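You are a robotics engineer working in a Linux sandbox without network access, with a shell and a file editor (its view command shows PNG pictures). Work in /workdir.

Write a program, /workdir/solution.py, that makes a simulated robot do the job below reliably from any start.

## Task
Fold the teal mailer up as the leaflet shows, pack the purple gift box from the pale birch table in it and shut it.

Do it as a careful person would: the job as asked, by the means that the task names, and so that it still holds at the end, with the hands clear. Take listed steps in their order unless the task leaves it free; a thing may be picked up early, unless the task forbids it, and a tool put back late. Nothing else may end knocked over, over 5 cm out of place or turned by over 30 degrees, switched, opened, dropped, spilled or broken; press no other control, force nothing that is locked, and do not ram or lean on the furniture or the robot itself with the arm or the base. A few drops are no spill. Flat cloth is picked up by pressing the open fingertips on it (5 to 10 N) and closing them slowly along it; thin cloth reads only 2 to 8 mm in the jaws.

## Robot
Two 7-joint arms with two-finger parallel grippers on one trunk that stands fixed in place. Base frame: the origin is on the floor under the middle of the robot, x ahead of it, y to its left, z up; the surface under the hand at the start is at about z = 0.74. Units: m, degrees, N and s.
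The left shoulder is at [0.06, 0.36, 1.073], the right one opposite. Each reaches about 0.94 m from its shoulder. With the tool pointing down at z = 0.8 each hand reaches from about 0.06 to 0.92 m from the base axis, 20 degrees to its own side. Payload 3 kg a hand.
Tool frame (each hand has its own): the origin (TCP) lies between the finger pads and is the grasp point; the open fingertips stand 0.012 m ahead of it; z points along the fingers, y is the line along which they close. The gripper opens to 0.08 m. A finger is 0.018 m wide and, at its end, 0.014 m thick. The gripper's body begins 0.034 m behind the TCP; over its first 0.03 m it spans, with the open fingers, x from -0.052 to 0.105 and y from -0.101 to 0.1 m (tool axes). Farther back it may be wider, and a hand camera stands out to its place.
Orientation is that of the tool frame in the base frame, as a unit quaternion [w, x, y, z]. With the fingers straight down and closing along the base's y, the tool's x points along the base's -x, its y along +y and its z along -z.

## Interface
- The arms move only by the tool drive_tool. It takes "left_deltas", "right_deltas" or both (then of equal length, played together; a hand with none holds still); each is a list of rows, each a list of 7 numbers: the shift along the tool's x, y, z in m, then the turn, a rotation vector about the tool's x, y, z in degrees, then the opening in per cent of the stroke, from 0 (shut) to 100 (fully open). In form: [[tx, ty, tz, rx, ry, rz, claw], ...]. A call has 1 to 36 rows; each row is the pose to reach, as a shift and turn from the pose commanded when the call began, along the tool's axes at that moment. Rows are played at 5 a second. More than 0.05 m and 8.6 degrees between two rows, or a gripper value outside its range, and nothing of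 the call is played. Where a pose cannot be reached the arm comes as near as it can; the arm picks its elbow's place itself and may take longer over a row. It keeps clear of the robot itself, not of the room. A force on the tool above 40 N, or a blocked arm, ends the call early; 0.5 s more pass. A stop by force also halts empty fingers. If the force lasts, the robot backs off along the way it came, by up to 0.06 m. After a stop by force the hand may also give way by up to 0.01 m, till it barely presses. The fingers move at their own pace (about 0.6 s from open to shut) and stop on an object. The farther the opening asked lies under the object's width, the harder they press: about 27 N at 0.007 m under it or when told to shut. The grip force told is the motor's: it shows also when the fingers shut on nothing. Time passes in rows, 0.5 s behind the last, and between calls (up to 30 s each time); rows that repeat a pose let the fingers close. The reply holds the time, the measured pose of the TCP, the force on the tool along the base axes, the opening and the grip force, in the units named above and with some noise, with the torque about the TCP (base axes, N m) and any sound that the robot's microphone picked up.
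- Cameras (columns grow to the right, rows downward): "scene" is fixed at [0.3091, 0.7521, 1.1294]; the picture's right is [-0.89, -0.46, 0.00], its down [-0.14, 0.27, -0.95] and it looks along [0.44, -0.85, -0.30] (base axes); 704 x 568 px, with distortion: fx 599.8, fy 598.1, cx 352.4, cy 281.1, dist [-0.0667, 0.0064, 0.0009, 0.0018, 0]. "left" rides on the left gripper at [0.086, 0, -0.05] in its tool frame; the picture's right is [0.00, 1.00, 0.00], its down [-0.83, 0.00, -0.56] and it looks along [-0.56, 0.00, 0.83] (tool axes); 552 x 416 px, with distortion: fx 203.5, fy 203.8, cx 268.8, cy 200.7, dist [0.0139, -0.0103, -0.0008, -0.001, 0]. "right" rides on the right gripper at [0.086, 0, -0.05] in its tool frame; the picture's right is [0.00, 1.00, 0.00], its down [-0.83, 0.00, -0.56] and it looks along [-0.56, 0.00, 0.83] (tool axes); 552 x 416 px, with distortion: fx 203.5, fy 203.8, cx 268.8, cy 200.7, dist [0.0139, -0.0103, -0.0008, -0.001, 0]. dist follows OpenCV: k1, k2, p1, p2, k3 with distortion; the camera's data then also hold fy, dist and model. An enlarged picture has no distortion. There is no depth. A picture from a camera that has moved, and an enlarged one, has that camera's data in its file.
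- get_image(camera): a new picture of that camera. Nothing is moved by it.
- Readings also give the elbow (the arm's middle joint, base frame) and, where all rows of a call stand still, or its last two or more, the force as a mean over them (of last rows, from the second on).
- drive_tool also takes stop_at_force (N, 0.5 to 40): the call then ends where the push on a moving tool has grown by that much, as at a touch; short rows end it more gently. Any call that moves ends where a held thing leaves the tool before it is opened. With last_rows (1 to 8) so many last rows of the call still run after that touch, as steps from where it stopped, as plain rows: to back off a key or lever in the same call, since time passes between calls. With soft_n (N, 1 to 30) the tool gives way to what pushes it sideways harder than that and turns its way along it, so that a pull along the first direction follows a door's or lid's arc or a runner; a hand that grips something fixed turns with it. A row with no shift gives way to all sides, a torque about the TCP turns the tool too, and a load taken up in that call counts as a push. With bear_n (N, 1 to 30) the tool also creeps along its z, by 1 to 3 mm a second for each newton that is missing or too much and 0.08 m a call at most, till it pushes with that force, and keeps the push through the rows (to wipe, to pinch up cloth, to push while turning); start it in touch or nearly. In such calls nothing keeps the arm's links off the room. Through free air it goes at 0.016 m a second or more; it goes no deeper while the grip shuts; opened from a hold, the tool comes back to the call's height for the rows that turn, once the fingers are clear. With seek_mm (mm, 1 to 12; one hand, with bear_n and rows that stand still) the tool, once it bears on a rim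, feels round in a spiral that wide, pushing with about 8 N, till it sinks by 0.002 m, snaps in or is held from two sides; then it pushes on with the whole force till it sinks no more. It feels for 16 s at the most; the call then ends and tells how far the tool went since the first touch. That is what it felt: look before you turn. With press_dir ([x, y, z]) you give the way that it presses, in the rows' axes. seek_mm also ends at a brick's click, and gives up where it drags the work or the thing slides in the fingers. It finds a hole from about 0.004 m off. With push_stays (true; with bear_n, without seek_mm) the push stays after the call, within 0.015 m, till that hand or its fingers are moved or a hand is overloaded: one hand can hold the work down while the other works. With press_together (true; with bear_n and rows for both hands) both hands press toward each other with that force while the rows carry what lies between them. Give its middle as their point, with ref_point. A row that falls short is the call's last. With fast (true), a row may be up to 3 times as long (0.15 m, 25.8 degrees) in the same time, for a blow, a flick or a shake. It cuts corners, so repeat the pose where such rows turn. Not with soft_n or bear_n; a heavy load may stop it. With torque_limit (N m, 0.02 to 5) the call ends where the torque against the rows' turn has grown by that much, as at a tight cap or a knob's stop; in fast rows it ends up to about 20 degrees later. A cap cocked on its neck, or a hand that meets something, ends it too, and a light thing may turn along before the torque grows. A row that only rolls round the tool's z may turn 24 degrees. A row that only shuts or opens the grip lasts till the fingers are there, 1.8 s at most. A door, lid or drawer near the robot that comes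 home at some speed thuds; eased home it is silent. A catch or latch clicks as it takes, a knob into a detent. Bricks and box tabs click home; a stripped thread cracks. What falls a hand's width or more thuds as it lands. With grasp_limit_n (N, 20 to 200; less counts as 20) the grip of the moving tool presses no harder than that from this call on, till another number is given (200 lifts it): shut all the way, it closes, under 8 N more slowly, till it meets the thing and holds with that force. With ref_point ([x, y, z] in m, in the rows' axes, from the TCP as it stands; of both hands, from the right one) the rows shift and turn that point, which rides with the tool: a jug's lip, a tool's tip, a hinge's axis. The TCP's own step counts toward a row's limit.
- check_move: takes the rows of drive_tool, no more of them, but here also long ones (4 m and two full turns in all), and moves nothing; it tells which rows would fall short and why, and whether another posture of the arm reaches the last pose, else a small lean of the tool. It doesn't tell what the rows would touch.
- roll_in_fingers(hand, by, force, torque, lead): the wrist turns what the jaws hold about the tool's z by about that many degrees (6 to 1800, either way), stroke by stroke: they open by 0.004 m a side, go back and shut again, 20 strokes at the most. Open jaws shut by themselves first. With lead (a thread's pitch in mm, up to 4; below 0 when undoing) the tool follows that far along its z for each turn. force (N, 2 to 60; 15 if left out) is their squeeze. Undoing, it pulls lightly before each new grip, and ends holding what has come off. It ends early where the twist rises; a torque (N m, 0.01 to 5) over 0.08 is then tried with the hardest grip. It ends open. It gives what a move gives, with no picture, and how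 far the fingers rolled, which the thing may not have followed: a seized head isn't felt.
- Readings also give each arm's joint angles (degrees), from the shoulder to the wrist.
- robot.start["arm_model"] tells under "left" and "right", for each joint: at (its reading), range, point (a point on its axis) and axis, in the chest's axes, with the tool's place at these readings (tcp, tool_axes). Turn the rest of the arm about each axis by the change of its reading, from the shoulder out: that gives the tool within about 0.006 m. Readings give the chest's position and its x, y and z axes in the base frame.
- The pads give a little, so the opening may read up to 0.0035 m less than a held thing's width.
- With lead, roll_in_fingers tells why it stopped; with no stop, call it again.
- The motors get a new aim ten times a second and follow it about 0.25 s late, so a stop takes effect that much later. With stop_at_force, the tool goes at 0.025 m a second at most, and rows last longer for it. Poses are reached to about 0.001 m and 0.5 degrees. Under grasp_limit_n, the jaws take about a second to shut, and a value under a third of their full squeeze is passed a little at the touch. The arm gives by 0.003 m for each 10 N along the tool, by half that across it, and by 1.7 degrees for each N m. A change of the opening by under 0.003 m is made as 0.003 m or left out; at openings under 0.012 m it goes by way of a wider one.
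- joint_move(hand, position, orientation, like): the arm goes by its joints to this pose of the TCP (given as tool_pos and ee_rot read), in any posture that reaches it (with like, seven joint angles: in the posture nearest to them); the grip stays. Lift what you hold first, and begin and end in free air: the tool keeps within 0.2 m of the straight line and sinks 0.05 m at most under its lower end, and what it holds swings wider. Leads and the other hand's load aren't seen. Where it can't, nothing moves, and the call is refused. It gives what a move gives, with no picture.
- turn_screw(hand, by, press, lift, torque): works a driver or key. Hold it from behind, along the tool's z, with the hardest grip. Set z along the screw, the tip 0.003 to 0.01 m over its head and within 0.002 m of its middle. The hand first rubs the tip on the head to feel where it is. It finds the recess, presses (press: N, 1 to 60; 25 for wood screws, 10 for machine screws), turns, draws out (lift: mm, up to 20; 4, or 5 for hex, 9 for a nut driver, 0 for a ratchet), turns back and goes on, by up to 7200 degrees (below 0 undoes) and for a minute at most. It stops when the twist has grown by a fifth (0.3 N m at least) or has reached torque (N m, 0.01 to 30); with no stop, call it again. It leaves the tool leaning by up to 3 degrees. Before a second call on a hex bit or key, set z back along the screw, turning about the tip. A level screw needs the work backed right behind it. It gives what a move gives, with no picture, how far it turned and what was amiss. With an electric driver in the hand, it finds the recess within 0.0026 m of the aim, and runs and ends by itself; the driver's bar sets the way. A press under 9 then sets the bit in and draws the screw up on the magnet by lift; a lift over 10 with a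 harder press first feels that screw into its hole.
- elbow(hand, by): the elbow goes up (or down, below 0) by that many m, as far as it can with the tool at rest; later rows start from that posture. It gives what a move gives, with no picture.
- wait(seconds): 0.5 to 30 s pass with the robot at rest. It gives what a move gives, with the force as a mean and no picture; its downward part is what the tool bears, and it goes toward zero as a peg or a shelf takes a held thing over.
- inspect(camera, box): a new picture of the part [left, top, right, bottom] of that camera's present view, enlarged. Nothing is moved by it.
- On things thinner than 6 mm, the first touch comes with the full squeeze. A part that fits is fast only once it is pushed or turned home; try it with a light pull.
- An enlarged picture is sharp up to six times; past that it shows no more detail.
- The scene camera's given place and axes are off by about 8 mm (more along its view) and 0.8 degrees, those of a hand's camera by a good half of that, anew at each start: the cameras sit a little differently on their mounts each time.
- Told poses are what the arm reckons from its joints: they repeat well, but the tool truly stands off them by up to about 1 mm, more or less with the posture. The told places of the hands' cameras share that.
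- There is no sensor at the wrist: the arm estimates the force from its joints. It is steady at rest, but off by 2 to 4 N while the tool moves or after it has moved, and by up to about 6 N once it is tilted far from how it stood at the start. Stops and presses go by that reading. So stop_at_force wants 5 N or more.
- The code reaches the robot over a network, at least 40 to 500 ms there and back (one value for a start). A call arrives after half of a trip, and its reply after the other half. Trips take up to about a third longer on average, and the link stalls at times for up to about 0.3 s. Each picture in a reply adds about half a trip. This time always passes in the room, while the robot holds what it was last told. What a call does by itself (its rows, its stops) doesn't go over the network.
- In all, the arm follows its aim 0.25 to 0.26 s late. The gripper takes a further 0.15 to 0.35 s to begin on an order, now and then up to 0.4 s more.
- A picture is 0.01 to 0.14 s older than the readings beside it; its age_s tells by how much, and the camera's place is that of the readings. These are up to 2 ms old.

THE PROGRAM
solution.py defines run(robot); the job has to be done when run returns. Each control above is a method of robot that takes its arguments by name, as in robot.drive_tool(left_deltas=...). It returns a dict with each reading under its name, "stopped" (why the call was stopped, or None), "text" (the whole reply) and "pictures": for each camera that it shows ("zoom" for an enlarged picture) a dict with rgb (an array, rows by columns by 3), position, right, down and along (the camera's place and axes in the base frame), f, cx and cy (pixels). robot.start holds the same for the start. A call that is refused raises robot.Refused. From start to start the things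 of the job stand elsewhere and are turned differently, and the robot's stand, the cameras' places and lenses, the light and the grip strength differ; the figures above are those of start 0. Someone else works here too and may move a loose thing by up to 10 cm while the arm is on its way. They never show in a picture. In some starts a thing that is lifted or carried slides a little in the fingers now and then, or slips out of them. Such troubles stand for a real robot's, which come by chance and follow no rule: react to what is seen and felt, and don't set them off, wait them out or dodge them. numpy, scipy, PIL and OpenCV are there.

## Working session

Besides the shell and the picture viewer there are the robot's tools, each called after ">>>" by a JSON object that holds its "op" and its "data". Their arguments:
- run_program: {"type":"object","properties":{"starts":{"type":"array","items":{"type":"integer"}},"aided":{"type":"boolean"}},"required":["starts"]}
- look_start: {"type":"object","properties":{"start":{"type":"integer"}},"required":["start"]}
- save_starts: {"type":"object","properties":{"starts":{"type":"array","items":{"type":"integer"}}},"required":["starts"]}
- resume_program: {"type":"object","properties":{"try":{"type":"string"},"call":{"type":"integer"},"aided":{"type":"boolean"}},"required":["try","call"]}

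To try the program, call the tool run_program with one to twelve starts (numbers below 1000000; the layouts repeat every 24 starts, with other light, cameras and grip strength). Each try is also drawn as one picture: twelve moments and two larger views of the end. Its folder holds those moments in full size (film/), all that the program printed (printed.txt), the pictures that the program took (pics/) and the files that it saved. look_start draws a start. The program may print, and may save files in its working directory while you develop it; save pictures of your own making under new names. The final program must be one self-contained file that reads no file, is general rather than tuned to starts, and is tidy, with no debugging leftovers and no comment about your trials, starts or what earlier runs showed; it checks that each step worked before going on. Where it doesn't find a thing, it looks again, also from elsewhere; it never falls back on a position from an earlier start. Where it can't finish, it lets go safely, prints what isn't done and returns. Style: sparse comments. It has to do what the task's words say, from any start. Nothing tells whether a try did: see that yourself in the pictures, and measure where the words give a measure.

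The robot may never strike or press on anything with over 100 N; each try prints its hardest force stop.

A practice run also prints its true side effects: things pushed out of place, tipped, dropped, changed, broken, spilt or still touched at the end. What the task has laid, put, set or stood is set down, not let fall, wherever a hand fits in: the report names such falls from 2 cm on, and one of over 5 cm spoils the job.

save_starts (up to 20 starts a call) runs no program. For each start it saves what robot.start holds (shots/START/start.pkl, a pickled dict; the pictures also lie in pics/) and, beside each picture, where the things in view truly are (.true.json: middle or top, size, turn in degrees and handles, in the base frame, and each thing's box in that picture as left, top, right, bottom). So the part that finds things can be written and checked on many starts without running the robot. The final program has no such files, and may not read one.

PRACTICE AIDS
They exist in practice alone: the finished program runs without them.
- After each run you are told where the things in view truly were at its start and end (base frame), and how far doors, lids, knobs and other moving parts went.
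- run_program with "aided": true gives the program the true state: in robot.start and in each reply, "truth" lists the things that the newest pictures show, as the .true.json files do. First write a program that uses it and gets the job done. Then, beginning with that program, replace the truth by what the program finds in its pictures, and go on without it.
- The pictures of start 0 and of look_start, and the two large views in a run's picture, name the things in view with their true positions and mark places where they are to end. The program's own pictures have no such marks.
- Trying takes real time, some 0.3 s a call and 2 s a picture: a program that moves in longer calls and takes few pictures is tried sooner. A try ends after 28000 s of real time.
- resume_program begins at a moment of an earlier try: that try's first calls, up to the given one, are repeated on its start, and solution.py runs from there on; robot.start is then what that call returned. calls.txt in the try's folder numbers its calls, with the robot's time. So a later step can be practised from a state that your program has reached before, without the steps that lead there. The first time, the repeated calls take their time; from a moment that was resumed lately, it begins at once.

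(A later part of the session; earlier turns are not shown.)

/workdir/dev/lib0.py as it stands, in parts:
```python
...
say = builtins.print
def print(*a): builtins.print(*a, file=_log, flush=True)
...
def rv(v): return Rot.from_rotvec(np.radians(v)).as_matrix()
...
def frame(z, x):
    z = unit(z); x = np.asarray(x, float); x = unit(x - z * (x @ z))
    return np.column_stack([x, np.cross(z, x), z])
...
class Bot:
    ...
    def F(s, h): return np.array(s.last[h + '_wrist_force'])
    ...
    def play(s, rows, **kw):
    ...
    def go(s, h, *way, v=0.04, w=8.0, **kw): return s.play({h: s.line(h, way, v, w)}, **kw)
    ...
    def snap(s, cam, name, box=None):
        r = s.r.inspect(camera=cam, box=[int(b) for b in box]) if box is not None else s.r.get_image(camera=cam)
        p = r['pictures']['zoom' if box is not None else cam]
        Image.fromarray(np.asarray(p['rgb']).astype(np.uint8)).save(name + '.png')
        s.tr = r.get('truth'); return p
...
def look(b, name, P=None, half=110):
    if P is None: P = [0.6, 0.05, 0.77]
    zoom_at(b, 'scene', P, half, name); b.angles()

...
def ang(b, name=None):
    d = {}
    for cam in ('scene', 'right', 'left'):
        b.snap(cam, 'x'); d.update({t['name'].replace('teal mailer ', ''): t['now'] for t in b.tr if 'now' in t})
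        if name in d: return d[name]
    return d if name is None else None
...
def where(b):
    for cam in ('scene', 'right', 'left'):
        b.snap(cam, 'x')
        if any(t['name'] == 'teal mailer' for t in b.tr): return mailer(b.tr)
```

View /workdir/tmp/m.png

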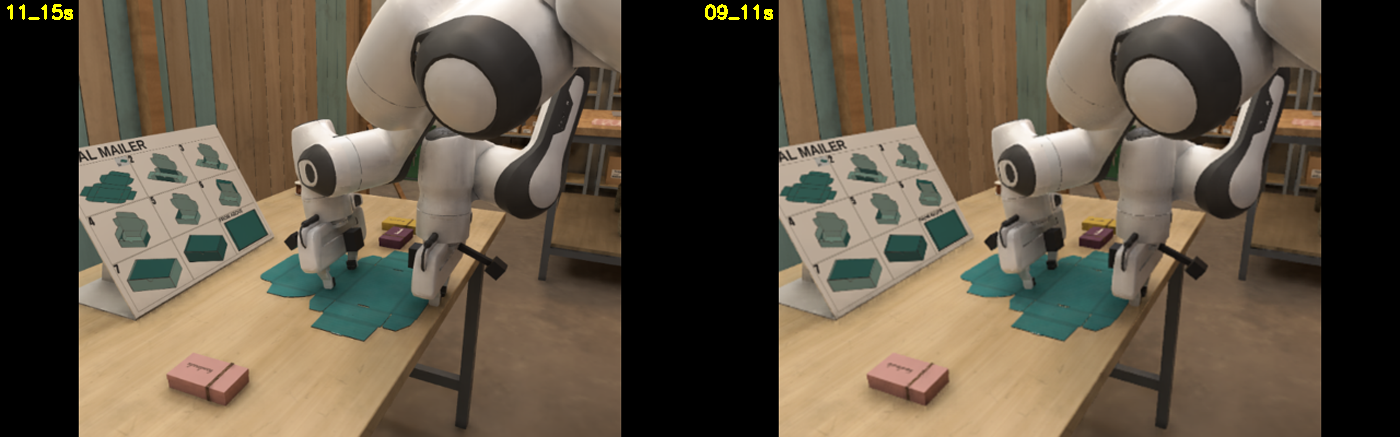

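```bash
cd /workdir; for r in 006 007 008 009 010 011 012 013; do echo "-- $r $(ls runs/${r}_start0 | tr '\n' ' ' | cut -c1-150)"; done; cut -c1-200 runs/008_start0/log.txt | head -30; cat dev/e3.py
```

```text
-- 006 c0.png c1.png calls.txt d045.png d060.png d090.png d110.png d130.png d150.png f045.png f060.png f090.png f110.png f130.png f150.png film film.png log.
-- 007 c1.png calls.txt d045.png d060.png d090.png d110.png d130.png d150.png f045.png f060.png f090.png f110.png f130.png f150.png film film.png log.txt pic
-- 008 c0.png c1.png calls.txt d07.png d08.png d09.png d10.png d11.png d12.png d13.png d14.png film film.png log.txt pics printed.txt solution.py 
-- 009 c0.png c1.png calls.txt d06.png d07.png d08.png d09.png d09w.png film film.png log.txt pics printed.txt solution.py 
-- 010 c0.png c1.png c2.png calls.txt d045.png d070.png f045.png f070.png film film.png log.txt pics printed.txt solution.py x.png 
-- 011 c1.png calls.txt film film.png log.txt pics printed.txt solution.py x.png 
-- 012 calls.txt film film.png log.txt pics printed.txt solution.py x.png 
-- 013 c1.png calls.txt film film.png log.txt pics printed.txt solution.py x.png 
#1 t=4.6  l p=[0.5277 0.0807 0.7716] err=[-0.3  0.   0.3] ang=[-0.2  0.   0.1] F=[ 0.2  1.  -1.5] M=[-0.1, -0.16, 0.23] w=0.0559 g=0.0
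#2 t=6.1  l p=[0.5282 0.0807 0.7565] err=[0.2 0.  0.2] ang=[-0.2  0.   0.1] F=[-0.4  0.6 -1.1] M=[-0.04, -0.05, 0.19] w=0.0559 g=0.0
#3 t=7.3  l p=[0.5282 0.0804 0.7538] err=[ 0.2 -0.3  3.5] ang=[-0.1 -0.  -0. ] F=[-0.9  2.4  6.2] M=[0.01, 0.1, 0.09] w=0.0559 g=0.1
   ANG {} [([0.604, 0.042, 0.741], -89.0, 0)] seen 16
#4 t=9.2  l p=[0.5291 0.0803 0.7535] err=[-0.9 -0.4  3.2] ang=[-0.1 -0.   0.1] F=[-1.8  1.7  6.4] M=[-0.05, -0.03, 0.11] w=0.0518 g=0.1
#5 t=10.1  l p=[0.5313 0.0799 0.7536] err=[-0.5 -0.8  3.2] ang=[-0.1 -0.  -0. ] F=[-3.4  2.   6.7] M=[-0.03, -0.15, 0.11] w=0.0488 g=0.0
#6 t=11.1  l p=[0.5326 0.0799 0.7537] err=[-0.9 -0.9  3.3] ang=[-0.1 -0.2 -0. ] F=[-2.5  0.8  6. ] M=[-0.12, -0.1, 0.08] w=0.0451 g=1.0
   ANG {} [([0.606, 0.041, 0.741], -89.0, 0)] seen 16
#7 t=12.6  l p=[0.5345 0.0798 0.7552] err=[ 0.2 -1.   3. ] ang=[ 0.  -0.5 -0. ] F=[-0.3 -0.2  4.4] M=[-0.19, -0.19, -0.08] w=0.0448 g=0.0
   ANG {'front wall': 0.7} [([0.607, 0.041, 0.741], -89.0, 0)] seen 16
#8 t=14.0  l p=[0.5355 0.08   0.7574] err=[ 0.2 -0.8  2.7] ang=[-0.4 -0.4 -0.1] F=[ 0.5 -0.5  5.4] M=[-0.1, -0.43, 0.16] w=0.0448 g=0.0
   ANG {'front wall': 0.7} [([0.607, 0.041, 0.741], -89.0, 0)] seen 16
#9 t=15.3  l p=[0.5372 0.08   0.761 ] err=[ 0.1 -0.8  2.8] ang=[-0.1 -0.5 -0.3] F=[ 0.7 -0.1  3.5] M=[-0.05, -0.16, 0.01] w=0.0448 g=0.1
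   ANG {'front wall': 0.7} [([0.607, 0.041, 0.741], -89.0, 0)] seen 16
#10 t=16.9  l p=[0.5414 0.0802 0.7648] err=[-0.1 -0.7  2.7] ang=[-0.3 -0.3 -0.2] F=[-2.  -0.1  4.3] M=[-0.07, -0.32, -0.12] w=0.0411 g=0.0
   ANG {'front wall': 0.7} [([0.607, 0.041, 0.741], -89.0, 0)] seen 16
#11 t=18.9  l p=[0.5464 0.0806 0.7657] err=[-0.4 -0.4  2.7] ang=[-0.3 -0.3 -0.2] F=[-3.5  2.   7.1] M=[-0.04, -0.47, 0.13] w=0.0344 g=0.0
   ANG {'front wall': 0.7} [([0.607, 0.041, 0.741], -89.0, 0)] seen 16
#12 t=20.3  l p=[0.5512 0.0804 0.7613] err=[-0.6 -0.7  3. ] ang=[ 0.1  0.2 -0.2] F=[-3.8 -0.1  6.7] M=[-0.01, -0.43, 0.15] w=0.0192 g=0.0
   ANG {'front wall': 0.7} [([0.609, 0.041, 0.741], -89.0, 0)] seen 16
#13 t=22.1  l p=[0.5532 0.0807 0.7569] err=[-0.5 -0.4  2.9] ang=[-0.2 -0.1  0.1] F=[-2.2 -0.3  4.5] M=[-0.1, -0.32, 0.13] w=0.0096 g=0.0
   ANG {'front wall': 0.7} [([0.61, 0.04, 0.741], -89.0, 0)] seen 16
#14 t=23.9  l p=[0.5276 0.0804 0.7547] err=[-0.7 -0.3 -0.3] ang=[-0.1 -0.1  0.1] F=[0.9 0.5 1. ] M=[-0.07, -0.06, 0.05] w=0.0562 g=0.0
   ANG {} [([0.614, 0.041, 0.741], -89.0, 0)] seen 16
def run(robot):
    b = Bot(robot)
    c, M = mailer(robot.start['truth'])
    W = lambda x, y, z: c + M @ np.array([x, y, z])
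    Rl = M @ frame([0, 0, -1], [0, 1, 0]); Rr = M @ frame([0, 0, -1], [0, -1, 0])
    b.both([(W(-0.2, 0, 0.15), M @ frame([0, 0, -1], [1, 0, 0]), 100), (W(-0.115, 0.04, 0.05), Rl, 100)], [(W(0.16, -0.12, 0.15), Rr, 0), (W(0.06, -0.11, 0.05), Rr, 0)])
    b.both([(W(-0.115, 0.04, 0.018),)], [(W(0.06, -0.11, 0.018),)])
    b.both([(W(-0.115, 0.04, 0.009),)], [(W(0.06, -0.11, 0.0118),)], v=0.004)
    b.go('right', (W(0.06, -0.1025, 0.0118),), v=0.004)
    L = 0.044
    def at(a, r=L, dz=0.0):
        a = np.radians(a)
        return W(0.06, -0.051 - r * np.cos(a) - 0.009, 0.0118 + r * np.sin(a) + dz)
    b.go('right', (at(10,0.0425),), (at(20,0.0425),), (at(30,0.042,-0.002),), v=0.003)
    look(b, 'c1', W(0,-0.05,0.01), 80)
    for A in (45, 60, 90, 110, 130, 150):
        a = np.radians(A)
        z = 0.02 if A <= 90 else 0.036 * np.sin(a)
        y = -0.051 - (L * np.cos(a) if A <= 90 else z / np.tan(a)) - 0.009 - 0.001
        if A > 45: b.go('right', (W(0.06, -0.11, 0.012 + 0.004),),(W(0.06, -0.10, 0.012 + 0.004),))
        b.go('right', (W(0.06, min(y,-0.066), 0.012 + 0.02),), (W(0.06, y, 0.012 + z),), v=0.008)
        print('HELD', A); look(b, f'd{A:03}', W(0,-0.05,0.01), 80)
        b.go('right', (W(0.06, min(y,-0.066), 0.012 + 0.03),),(W(0.06, -0.12, 0.012 + 0.02),), v=0.01)
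        print('FREE'); look(b, f'f{A:03}', W(0,-0.05,0.01), 80)
        robot.wait(seconds=10); b.snap('scene','x'); b.angles()
```

```bash
cd /workdir; cat >> dev/lib0.py <<'EOF'
def allang(b, cams=('scene', 'right', 'left')):
    d = {}; c = None
    for cam in cams:
        b.snap(cam, 'x'); d.update({t['name'].replace('teal mailer ', ''): t['now'] for t in b.tr if 'now' in t})
        for t in b.tr:
            if t['name'] == 'teal mailer': c = (t['centre'], t['yaw'], t['tilt'])
    return ' '.join(f"{''.join(w[0] for w in k.split())}={v:.0f}" for k, v in sorted(d.items()) if abs(v) > 1), c
from scipy.optimize import fsolve
EOF
cat > dev/e10.py <<'EOF'
def main(robot):
    b = Bot(robot); h = 'left'
    def trial(kind, N, inter, slope):
        c, M = where(b)
        W = lambda x, y, z: c + M @ np.array([x, y, z])
        w = 0.076 if kind == 'yaw' else 0.07
        Ik = lambda w: np.array([0, w / 2 + 0.0135, 0.012])
        def rot(psi, roll): return rv([0, 0, psi]) @ rv([-roll, 0, 0]) @ frame([0, 0, -1], [-1, 0, 0])
        sink = 0.00036 * N; give = 1.7 * N * 0.05
        def pose(I, psi, roll, w, load=1.0):
            R = rot(psi, roll); p = I - R @ Ik(w)
            return W(*(p - [0, 0, sink * load])), M @ rot(psi, roll + give * load), w / 0.0008
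        if kind == 'yaw':
            Ok = np.array([-0.009, -w / 2, 0.012]); psi0 = 30
            I = np.array([-0.02, -0.095, 0]) - rot(psi0, 0) @ (Ok - Ik(w)); I[2] = 0.002
            def solve(y, z): return fsolve(lambda a: (I + rot(*a) @ (Ok - Ik(w)))[1:] - [y, z], [psi0, 0])
            a = solve(-0.099, -0.001)
            p, R, g = pose(I, *a, w, 0)
            b.go(h, (p + Z * 0.06, R, g), (p + Z * 0.006,)); b.go(h, pose(I, *a, w), v=0.002)
            b.go(h, pose(I, *solve(-0.095 + inter, -0.001), w), w=0.8)
            s = f'{kind} {N} {inter} {slope}: F {b.F(h)} M {b.last[h+"_moment"]}'
            for z0 in (0, 0.006, 0.012, 0.018):
                b.play({h: [pose(I, *solve(-0.051 - np.sqrt(0.044 ** 2 - z * z) + inter + slope * z, z), w) for z in z0 + np.arange(0, 0.0061, 0.0015)]})
                s += f' {ang(b, "front wall")}'
        else:
            I = np.array([-0.04, -0.095 + w + 0.0135, 0.002]); 
            p, R, g = pose(I, 0, -2, w + 0.003, 0)
            b.go(h, (p + Z * 0.06, R, g), (p + Z * 0.006,)); b.go(h, pose(I, 0, -2, w + 0.003), v=0.002)
            b.go(h, pose(I, 0, -2, w - inter), pose(I, 0, -2, w - inter))
            s = f'{kind} {N} {inter} {slope}: F {b.F(h)} M {b.last[h+"_moment"]} w {b.last[h+"_width"]} g {b.last[h+"_finger_force"]}'
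            for k, roll in enumerate((3, 8, 12, 16)):
                b.go(h, pose(I, 0, roll, w - inter - slope * max(0, k - 1)), w=1.2)
                s += f' {ang(b, "front wall")}'
        look(b, f'c{b.n:02}', W(0, -0.05, 0.01), 80)
        b.go(h, (b.cmd[h][0] + W(0, -0.003, 0.012) - c,), v=0.004); b.go(h, (b.cmd[h][0] + Z * 0.05,))
        say(s, allang(b)); return ang(b, 'front wall')
    if trial('grip', 22, 0.002, 0.003) > 3: return
    if trial('yaw', 20, 0.002, 0.1) > 3: return
    if trial('yaw', 26, 0.003, 0.2) > 3: return
EOF
cat dev/lib0.py dev/e10.py > solution.py; python3 - <<'EOF'
import numpy as np,sys
sys.path.insert(0,'/workdir/dev')
from geo import *
R=rv([-10,0,0])@frame([0,0,-1],[-1,0,0]); print(R@[0,-0.04,0.012],R@[0,0.05,0.012])
R=rv([0,0,30])@frame([0,0,-1],[-1,0,0]); print(R@[-0.009,-0.04,0.012],R@[0.009,-0.04,0.012])
EOF
```

```text
[ 0.     -0.0415 -0.0049] [ 0.      0.0472 -0.0205]
[ 0.0278 -0.0301 -0.012 ] [ 0.0122 -0.0391 -0.012 ]
```

```bash
cd /workdir; sed -i 's/I = np.array(\[-0.02, -0.095, 0\])/I = np.array([0.03, -0.095, 0])/' dev/e10.py; cat dev/lib0.py dev/e10.py > solution.py
```

```text
(no output)
```

>>> {"op": "run_program", "data": {"starts": [0], "aided": true}}

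```text
start 0: the program ran to its end; ended at 7 s after 4 calls; force stops 1, the hardest at 40 N; side effects: po box is still touched; picture: runs/016_start0/film.png
truly, at the start (base frame, m): teal mailer middle [0.604, 0.042, 0.741], turned -89.0 degrees; gift box middle [0.67, -0.192, 0.75], turned -89.0 degrees; teal mailer inside top [0.608, 0.042, 0.742], turned -89.0 degrees; gift box middle [0.69, -0.28, 0.75], turned 3.0 degrees; teal mailer left inner wall middle [0.602, 0.198, 0.741], turned to 0.0 degrees (shut 90.0, open 0.0); teal mailer left wall top middle [0.602, 0.174, 0.741], turned to 0.0 degrees (shut 90.0, open 0.0); teal mailer right inner wall middle [0.605, -0.114, 0.741], turned to 0.0 degrees (shut 90.0, open 0.0); teal mailer left outer wall middle [0.603, 0.15, 0.741], turned to -0.0 degrees (shut 90.0, open 0.0); teal mailer right wall top middle [0.605, -0.091, 0.741], turned to 0.0 degrees (shut 90.0, open 0.0); teal mailer left back ear middle [0.674, 0.147, 0.741], turned to 0.0 degrees (shut 90.0, open 0.0); teal mailer left front ear middle [0.531, 0.146, 0.741], turned to -0.0 degrees (shut 90.0, open 0.0); teal mailer right outer wall middle [0.605, -0.066, 0.741], turned to -0.0 degrees (shut 90.0, open 0.0); gift box middle [0.69, 0.4, 0.75], turned 5.0 degrees; teal mailer right front ear middle [0.533, -0.064, 0.741], turned to -0.0 degrees (shut 90.0, open 0.0); teal mailer right back ear middle [0.676, -0.063, 0.741], turned to 0.0 degrees (shut 90.0, open 0.0); teal mailer left lid wing middle [0.75, 0.136, 0.741], turned to 0.0 degrees (shut 90.0, open 0.0)
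truly, at the end (base frame, m): teal mailer middle [0.606, 0.042, 0.741], turned -90.0 degrees; gift box middle [0.67, -0.192, 0.75], turned -89.0 degrees; teal mailer inside top [0.61, 0.042, 0.742], turned -90.0 degrees; teal mailer front wall middle [0.533, 0.041, 0.741], turned to 0.1 degrees (shut 90.0, open 0.0); teal mailer left front ear middle [0.534, 0.146, 0.741], turned to 0.0 degrees (shut 90.0, open 0.0); teal mailer left outer wall middle [0.605, 0.149, 0.741], turned to 0.0 degrees (shut 90.0, open 0.0); teal mailer left wall top middle [0.605, 0.174, 0.741], turned to -0.0 degrees (shut 90.0, open 0.0); teal mailer left inner wall middle [0.605, 0.198, 0.741], turned to -0.0 degrees (shut 90.0, open 0.0); teal mailer back wall middle [0.679, 0.042, 0.741], turned to -0.0 degrees (shut 90.0, open 0.0); teal mailer right front ear middle [0.535, -0.064, 0.741], turned to 0.0 degrees (shut 90.0, open 0.0); teal mailer left back ear middle [0.677, 0.147, 0.741], turned to 0.0 degrees (shut 90.0, open 0.0); teal mailer right outer wall middle [0.607, -0.066, 0.741], turned to 0.0 degrees (shut 90.0, open 0.0); teal mailer right wall top middle [0.607, -0.091, 0.741], turned to -0.0 degrees (shut 90.0, open 0.0); teal mailer right back ear middle [0.678, -0.063, 0.741], turned to 0.0 degrees (shut 90.0, open 0.0); teal mailer right inner wall middle [0.607, -0.114, 0.741], turned to -0.0 degrees (shut 90.0, open 0.0); teal mailer lid middle [0.751, 0.043, 0.741], turned to 0.0 degrees (shut 90.0, open 0.0)
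truly, parts that move: teal mailer left inner wall turns from 90 (shut) to 0 (open) degrees: 0 at the start, 0 to 0 on the way, -0 at the end; teal mailer left wall top turns from 90 (shut) to 0 (open) degrees: 0 at the start, 0 to 0 on the way, -0 at the end; teal mailer right inner wall turns from 90 (shut) to 0 (open) degrees: 0 at the start, 0 to 0 on the way, -0 at the end; teal mailer left outer wall turns from 90 (shut) to 0 (open) degrees: -0 at the start, -0 to -0 on the way, 0 at the end; teal mailer right wall top turns from 90 (shut) to 0 (open) degrees: 0 at the start, 0 to 0 on the way, -0 at the end; teal mailer left back ear turns from 90 (shut) to 0 (open) degrees: 0 at the start, 0 to 0 on the way, 0 at the end; teal mailer left front ear turns from 90 (shut) to 0 (open) degrees: -0 at the start, -0 to -0 on the way, 0 at the end; teal mailer right outer wall turns from 90 (shut) to 0 (open) degrees: -0 at the start, -0 to -0 on the way, 0 at the end
ABORT stopped in row 2 (left hand): the force on the tool passed its limit at 40 N (the readings are from after the stop); the commanded pose is now the measured one
```

```bash
cd /workdir; cut -c1-260 runs/016_start0/log.txt | tail -8
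```

```text
#1 t=3.9  l p=[0.5408 0.0802 0.7584] err=[-0.6 -0.7  0.2] ang=[-0.3 -0.  -0. ] F=[ 0.1  1.1 -0.7] M=[-0.15, -0.13, 0.24] w=0.0729 g=0.0
#2 t=5.9  l p=[0.5426 0.0804 0.7534] err=[ 1.2 -0.5  9.1] ang=[-0.1 -0.9 -0. ] F=[-5.9  2.  19.6] M=[0.11, -0.44, 0.1] w=0.0718 g=0.1
#3 t=6.9  l p=[0.5439 0.0804 0.7537] err=[-0.  -0.6  9.3] ang=[-0.2 -1.2 -0. ] F=[-0.6 -0.3  1.1] M=[0.07, -0.13, -0.02] w=0.0681 g=0.1
   > stopped in row 2 (left hand): the force on the tool passed its limit at 40 N (the readings are from after the stop); the commanded pose is now the measured one
```

```bash
cd /workdir; cat > dev/e11.py <<'EOF'
def main(robot):
    b = Bot(robot); h = 'left'
    def probe(R, g, tip, xy, tag):
        corners = np.array([[sx * 0.009, y, 0.012] for sx in (-1, 1) for y in tip])
        low = corners @ R.T; k = np.argmin(low[:, 2]); p = np.array([*xy, 0.74]) - low[k]
        b.go(h, (p + Z * 0.02, R, g), (p + Z * 0.003,)); b.go(h, (p - Z * 0.003,), v=0.0015)
        q, Q = b.pose(h); say(tag, 'corner above table, mm', round(1000 * ((corners @ Q.T + q)[:, 2].min() - 0.74), 2), b.F(h))
        b.go(h, (p + Z * 0.02,))
    R0 = frame([0, 0, -1], [0, 1, 0])
    b.go(h, (np.array([0.55, 0.3, 0.82]), R0, 0))
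    for a in (0, 8, 15, 25): probe(rv([0, a, 0]) @ R0, 0, (-0.0135, 0.0135), (0.54, 0.3), f'back {a}')
    for a in (10, 25, 45): probe(rv([a, 0, 0]) @ R0, 0, (-0.0135, 0.0135), (0.54, 0.3), f'side {a}')
    for a in (5, 15, 30):
        R = rv([0, -a, 0]) @ R0
        s = np.sign(R[0, 1])
        probe(R, 100, (s * 0.04, s * 0.0535), (0.50, 0.3), f'pad {a}')
EOF
cat dev/lib0.py dev/e11.py > solution.py; python3 - <<'EOF'
import numpy as np,sys
sys.path.insert(0,'/workdir/dev')
from geo import *
R0 = frame([0, 0, -1], [0, 1, 0]); R=rv([0,-15,0])@R0; print(R, R@[0,0.04,0.012],R@[0,-0.04,0.012]); print(rv([25,0,0])@R0@[0.086,0,-0.05])
EOF
```

```text
[[ 0.      0.9659  0.2588]
 [ 1.      0.      0.    ]
 [ 0.      0.2588 -0.9659]] [ 0.0417  0.     -0.0012] [-0.0355  0.     -0.0219]
[0.     0.0568 0.0817]
```

>>> {"op": "run_program", "data": {"starts": [0]}}

```text
start 0: the program ran to its end; ended at 36 s after 29 calls; force stops 0; side effects: none; picture: runs/017_start0/film.png
truly, at the start (base frame, m): teal mailer middle [0.604, 0.042, 0.741], turned -89.0 degrees; gift box middle [0.67, -0.192, 0.75], turned -89.0 degrees; teal mailer inside top [0.608, 0.042, 0.742], turned -89.0 degrees; gift box middle [0.69, -0.28, 0.75], turned 3.0 degrees; teal mailer left inner wall middle [0.602, 0.198, 0.741], turned to 0.0 degrees (shut 90.0, open 0.0); teal mailer left wall top middle [0.602, 0.174, 0.741], turned to 0.0 degrees (shut 90.0, open 0.0); teal mailer right inner wall middle [0.605, -0.114, 0.741], turned to 0.0 degrees (shut 90.0, open 0.0); teal mailer left outer wall middle [0.603, 0.15, 0.741], turned to -0.0 degrees (shut 90.0, open 0.0); teal mailer right wall top middle [0.605, -0.091, 0.741], turned to 0.0 degrees (shut 90.0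, open 0.0); teal mailer left back ear middle [0.674, 0.147, 0.741], turned to 0.0 degrees (shut 90.0, open 0.0); teal mailer left front ear middle [0.531, 0.146, 0.741], turned to -0.0 degrees (shut 90.0, open 0.0); teal mailer right outer wall middle [0.605, -0.066, 0.741], turned to -0.0 degrees (shut 90.0, open 0.0); gift box middle [0.69, 0.4, 0.75], turned 5.0 degrees; teal mailer right front ear middle [0.533, -0.064, 0.741], turned to -0.0 degrees (shut 90.0, open 0.0); teal mailer right back ear middle [0.676, -0.063, 0.741], turned to 0.0 degrees (shut 90.0, open 0.0); teal mailer left lid wing middle [0.75, 0.136, 0.741], turned to 0.0 degrees (shut 90.0, open 0.0)
truly, at the end (base frame, m): teal mailer middle [0.604, 0.042, 0.741], turned -89.0 degrees; gift box middle [0.67, -0.192, 0.75], turned -89.0 degrees; teal mailer inside top [0.608, 0.042, 0.742], turned -89.0 degrees; teal mailer left front ear middle [0.531, 0.146, 0.741], turned to -0.0 degrees (shut 90.0, open 0.0); teal mailer left inner wall middle [0.602, 0.198, 0.741], turned to 0.0 degrees (shut 90.0, open 0.0); teal mailer left wall top middle [0.602, 0.174, 0.741], turned to 0.0 degrees (shut 90.0, open 0.0); teal mailer left outer wall middle [0.603, 0.15, 0.741], turned to -0.0 degrees (shut 90.0, open 0.0); gift box middle [0.69, 0.4, 0.75], turned 5.0 degrees; teal mailer left back ear middle [0.674, 0.147, 0.741], turned to 0.0 degrees (shut 90.0, open 0.0); gift box middle [0.69, -0.28, 0.75], turned 3.0 degrees; teal mailer front wall middle [0.531, 0.041, 0.741], turned to 0.0 degrees (shut 90.0, open 0.0); teal mailer right inner wall middle [0.605, -0.114, 0.741], turned to 0.0 degrees (shut 90.0, open 0.0); teal mailer right wall top middle [0.605, -0.091, 0.741], turned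 to 0.0 degrees (shut 90.0, open 0.0); teal mailer right outer wall middle [0.605, -0.066, 0.741], turned to -0.0 degrees (shut 90.0, open 0.0); teal mailer right front ear middle [0.533, -0.064, 0.741], turned to -0.0 degrees (shut 90.0, open 0.0); teal mailer right back ear middle [0.676, -0.063, 0.741], turned to 0.0 degrees (shut 90.0, open 0.0)
truly, parts that move: teal mailer left inner wall turns from 90 (shut) to 0 (open) degrees: 0 at the start, 0 to 0 on the way, 0 at the end; teal mailer left wall top turns from 90 (shut) to 0 (open) degrees: 0 at the start, 0 to 0 on the way, 0 at the end; teal mailer right inner wall turns from 90 (shut) to 0 (open) degrees: 0 at the start, 0 to 0 on the way, 0 at the end; teal mailer left outer wall turns from 90 (shut) to 0 (open) degrees: -0 at the start, -0 to -0 on the way, -0 at the end; teal mailer right wall top turns from 90 (shut) to 0 (open) degrees: 0 at the start, 0 to 0 on the way, 0 at the end; teal mailer left back ear turns from 90 (shut) to 0 (open) degrees: 0 at the start, 0 to 0 on the way, 0 at the end; teal mailer left front ear turns from 90 (shut) to 0 (open) degrees: -0 at the start, -0 to -0 on the way, -0 at the end; teal mailer right outer wall turns from 90 (shut) to 0 (open) degrees: -0 at the start, -0 to -0 on the way, -0 at the end
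back 0 corner above table, mm 0.4 [-4.   1.1  7.7]
back 8 corner above table, mm 0.51 [-3.8  0.8  8.4]
back 15 corner above table, mm 0.25 [-3.2  1.2  7.9]
back 25 corner above table, mm 0.32 [-4.2  0.3  8.6]
side 10 corner above table, mm 0.19 [-3.8  1.5  8.4]
side 25 corner above table, mm 0.33 [-2.9  1.6  7.6]
side 45 corner above table, mm 0.04 [-2.   1.1  9. ]
pad 5 corner above table, mm 0.24 [-2.9 -0.2  7.9]
pad 15 corner above table, mm 0.23 [-2.7  0.4  7.9]
ABORT left hand out of reach, approached as far as the arm can: row 2 (row 2: joint 6 at its end (1 is at the shoulder); short by 0.005 m and 7.0 degrees)
```

```bash
cd /workdir; sed -i "/if trial('grip'/d" dev/e10.py; sed -i "s/if trial('yaw', 20, 0.002, 0.1) > 3: return/if trial('yaw', 16, 0.0015, 0.1) > 3: return/; s/trial('yaw', 26, 0.003, 0.2)/trial('yaw', 22, 0.0025, 0.2)/" dev/e10.py; cat dev/lib0.py dev/e10.py > solution.py
```

```text
(no output)
```

>>> {"op": "run_program", "data": {"starts": [0], "aided": true}}

```text
start 0: the program ran to its end; ended at 39 s after 38 calls; force stops 0; side effects: none; picture: runs/018_start0/film.png
truly, at the start (base frame, m): teal mailer middle [0.604, 0.042, 0.741], turned -89.0 degrees; gift box middle [0.67, -0.192, 0.75], turned -89.0 degrees; teal mailer inside top [0.608, 0.042, 0.742], turned -89.0 degrees; gift box middle [0.69, -0.28, 0.75], turned 3.0 degrees; teal mailer left inner wall middle [0.602, 0.198, 0.741], turned to 0.0 degrees (shut 90.0, open 0.0); teal mailer left wall top middle [0.602, 0.174, 0.741], turned to 0.0 degrees (shut 90.0, open 0.0); teal mailer right inner wall middle [0.605, -0.114, 0.741], turned to 0.0 degrees (shut 90.0, open 0.0); teal mailer left outer wall middle [0.603, 0.15, 0.741],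 turned to -0.0 degrees (shut 90.0, open 0.0); teal mailer right wall top middle [0.605, -0.091, 0.741], turned to 0.0 degrees (shut 90.0, open 0.0); teal mailer left back ear middle [0.674, 0.147, 0.741], turned to 0.0 degrees (shut 90.0, open 0.0); teal mailer left front ear middle [0.531, 0.146, 0.741], turned to -0.0 degrees (shut 90.0, open 0.0); teal mailer right outer wall middle [0.605, -0.066, 0.741], turned to -0.0 degrees (shut 90.0, open 0.0); gift box middle [0.69, 0.4, 0.75], turned 5.0 degrees; teal mailer right front ear middle [0.533, -0.064, 0.741], turned to -0.0 degrees (shut 90.0, open 0.0); teal mailer right back ear middle [0.676, -0.063, 0.741], turned to 0.0 degrees (shut 90.0, open 0.0); teal mailer left lid wing middle [0.75, 0.136, 0.741], turned to 0.0 degrees (shut 90.0, open 0.0)
truly, at the end (base frame, m): teal mailer middle [0.603, 0.041, 0.741], turned -87.0 degrees; gift box middle [0.67, -0.192, 0.75], turned -89.0 degrees; teal mailer inside top [0.607, 0.041, 0.742], turned -87.0 degrees; teal mailer front wall middle [0.531, 0.037, 0.741], turned to 0.4 degrees (shut 90.0, open 0.0); teal mailer right front ear middle [0.537, -0.068, 0.741], turned to 0.0 degrees (shut 90.0, open 0.0); teal mailer left front ear middle [0.526, 0.142, 0.741], turned to 0.0 degrees (shut 90.0, open 0.0); teal mailer right outer wall middle [0.609, -0.067, 0.741], turned to 0.0 degrees (shut 90.0, open 0.0); teal mailer left outer wall middle [0.598, 0.149, 0.741], turned to 0.0 degrees (shut 90.0, open 0.0); teal mailer back wall middle [0.676, 0.045, 0.741], turned to -0.0 degrees (shut 90.0, open 0.0); teal mailer right wall top middle [0.61, -0.091, 0.741], turned to -0.0 degrees (shut 90.0, open 0.0); teal mailer left wall top middle [0.596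, 0.173, 0.741], turned to -0.0 degrees (shut 90.0, open 0.0); teal mailer right inner wall middle [0.611, -0.115, 0.741], turned to -0.0 degrees (shut 90.0, open 0.0); teal mailer right back ear middle [0.68, -0.06, 0.741], turned to 0.0 degrees (shut 90.0, open 0.0); teal mailer left back ear middle [0.669, 0.15, 0.741], turned to 0.0 degrees (shut 90.0, open 0.0); teal mailer left inner wall middle [0.595, 0.197, 0.741], turned to -0.0 degrees (shut 90.0, open 0.0); teal mailer lid middle [0.748, 0.049, 0.741], turned to 0.0 degrees (shut 90.0, open 0.0)
truly, parts that move: teal mailer left inner wall turns from 90 (shut) to 0 (open) degrees: 0 at the start, 0 to 0 on the way, -0 at the end; teal mailer left wall top turns from 90 (shut) to 0 (open) degrees: 0 at the start, 0 to 0 on the way, -0 at the end; teal mailer right inner wall turns from 90 (shut) to 0 (open) degrees: 0 at the start, 0 to 0 on the way, -0 at the end; teal mailer left outer wall turns from 90 (shut) to 0 (open) degrees: -0 at the start, -0 to -0 on the way, 0 at the end; teal mailer right wall top turns from 90 (shut) to 0 (open) degrees: 0 at the start, 0 to 0 on the way, -0 at the end; teal mailer left back ear turns from 90 (shut) to 0 (open) degrees: 0 at the start, 0 to 0 on the way, 0 at the end; teal mailer left front ear turns from 90 (shut) to 0 (open) degrees: -0 at the start, -0 to -0 on the way, 0 at the end; teal mailer right outer wall turns from 90 (shut) to 0 (open) degrees: -0 at the start, -0 to -0 on the way, 0 at the end
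yaw 16 0.0015 0.1: F [-3.3  5.3 14.7] M [0.19, -0.14, -0.31] 0.2 0.2 0.2 0.2 ('', ([0.604, 0.042, 0.741], -88.0, 0))
yaw 22 0.0025 0.2: F [-3.   5.3 16.9] M [0.26, -0.33, -0.26] 0.4 0.4 0.4 0.4 ('', ([0.603, 0.041, 0.741], -87.0, 0))
```

```bash
cd /workdir; cut -c1-200 runs/018_start0/log.txt | grep -v ANG | tail -24
```

```text
#1 t=3.0  l p=[0.535  0.0405 0.7582] err=[-0.1 -0.7 -0.1] ang=[-0.1  0.2  0.1] F=[-1.2 -0.1 -0.3] M=[-0.12, -0.27, 0.08] w=0.0759 g=0.0
#2 t=4.8  l p=[0.5353 0.0405 0.7535] err=[ 0.2 -0.7  7. ] ang=[ 0.1 -0.5  0.1] F=[-4.4  3.1 14.3] M=[-0.17, -0.18, 0.16] w=0.0755 g=0.1
#3 t=7.0  l p=[0.5388 0.0367 0.7535] err=[0.9 0.5 7. ] ang=[ 0.1 -0.5 -0.6] F=[-3.3  5.3 14.7] M=[0.19, -0.14, -0.31] w=0.0762 g=0.2
#4 t=8.6  l p=[0.5408 0.0357 0.7565] err=[ 1.6 -0.3  6. ] ang=[ 0.5 -1.1  0.2] F=[-2.9  0.8  9.6] M=[0.22, -0.57, -0.02] w=0.0759 g=0.0
#5 t=10.8  l p=[0.5422 0.0353 0.7596] err=[ 1.4 -0.2  5.7] ang=[ 0.2 -0.9  0.1] F=[-0.7  1.7  9. ] M=[0.31, -0.51, -0.07] w=0.0759 g=0.0
#6 t=12.8  l p=[0.5444 0.0346 0.7627] err=[ 1.5 -0.3  5.4] ang=[ 0.5 -0.8 -0.1] F=[-0.1  1.8  8.5] M=[0.17, -0.51, -0.12] w=0.0759 g=0.0
#7 t=14.9  l p=[0.5473 0.0338 0.7661] err=[ 1.8 -0.3  5.6] ang=[ 0.4 -0.8  0. ] F=[-1.5  1.7  9.3] M=[0.06, -0.33, 0.15] w=0.0755 g=0.0
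#8 t=17.4  l p=[0.5421 0.0345 0.7724] err=[-0.4  0.5 -0.1] ang=[-0.1  0.2 -0.1] F=[ 0.4  1.1 -2.7] M=[-0.15, 0.01, -0.02] w=0.0759 g=0.1
#9 t=18.4  l p=[0.5424 0.0345 0.8222] err=[-0.1  0.5 -0.3] ang=[-0.1  0.2 -0.1] F=[-0.5  1.1 -0.7] M=[0.08, -0.21, 0.0] w=0.0759 g=0.0
#10 t=21.9  l p=[0.5343 0.0401 0.7585] err=[-0.8  0.1  0.2] ang=[-0.2 -0.   0.1] F=[-0.4 -0.3 -1.6] M=[-0.01, -0.21, 0.09] w=0.0759 g=0.1
#11 t=23.9  l p=[0.5362 0.0398 0.7532] err=[ 1.1 -0.2  8.9] ang=[ 0.5 -0.9  0.3] F=[-4.8  4.1 18.7] M=[0.09, -0.43, 0.21] w=0.0755 g=0.1
#12 t=26.5  l p=[0.5399 0.0346 0.7536] err=[1.4 0.3 9.3] ang=[ 0.4 -0.9 -0.7] F=[-3.   5.3 16.9] M=[0.26, -0.33, -0.26] w=0.0762 g=1.2
#13 t=28.1  l p=[0.5422 0.0335 0.7564] err=[ 2.1 -0.2  8. ] ang=[ 0.4 -1.2  0.1] F=[-1.8  2.1 14.9] M=[0.45, -0.74, -0.02] w=0.0759 g=0.0
#14 t=30.3  l p=[0.5441 0.0324 0.7595] err=[ 2.  -0.5  7.7] ang=[ 0.7 -1.4  0.2] F=[-2.5  1.5 12. ] M=[0.65, -0.84, -0.06] w=0.0759 g=0.0
#15 t=32.5  l p=[0.5466 0.0317 0.7625] err=[ 2.1 -0.4  7.4] ang=[ 0.7 -1.3  0. ] F=[-2.7  1.8 13.2] M=[0.4, -0.72, 0.33] w=0.0755 g=0.2
#16 t=34.6  l p=[0.5497 0.0308 0.7655] err=[ 2.3 -0.4  7.1] ang=[ 0.8 -1.1  0.1] F=[-1.8  0.5 13.7] M=[0.43, -0.6, 0.01] w=0.0751 g=0.0
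#17 t=37.1  l p=[0.5442 0.0311 0.7706] err=[-0.2 -0.   0.2] ang=[ 0.   0.1 -0. ] F=[-1.3  0.2 -1.1] M=[0.12, -0.21, 0.1] w=0.0759 g=0.1
#18 t=38.1  l p=[0.5438 0.0313 0.82  ] err=[-0.6  0.2 -0.4] ang=[0.  0.1 0.1] F=[-0.8  0.3 -1.5] M=[-0.01, -0.16, -0.11] w=0.0759 g=0.0
```

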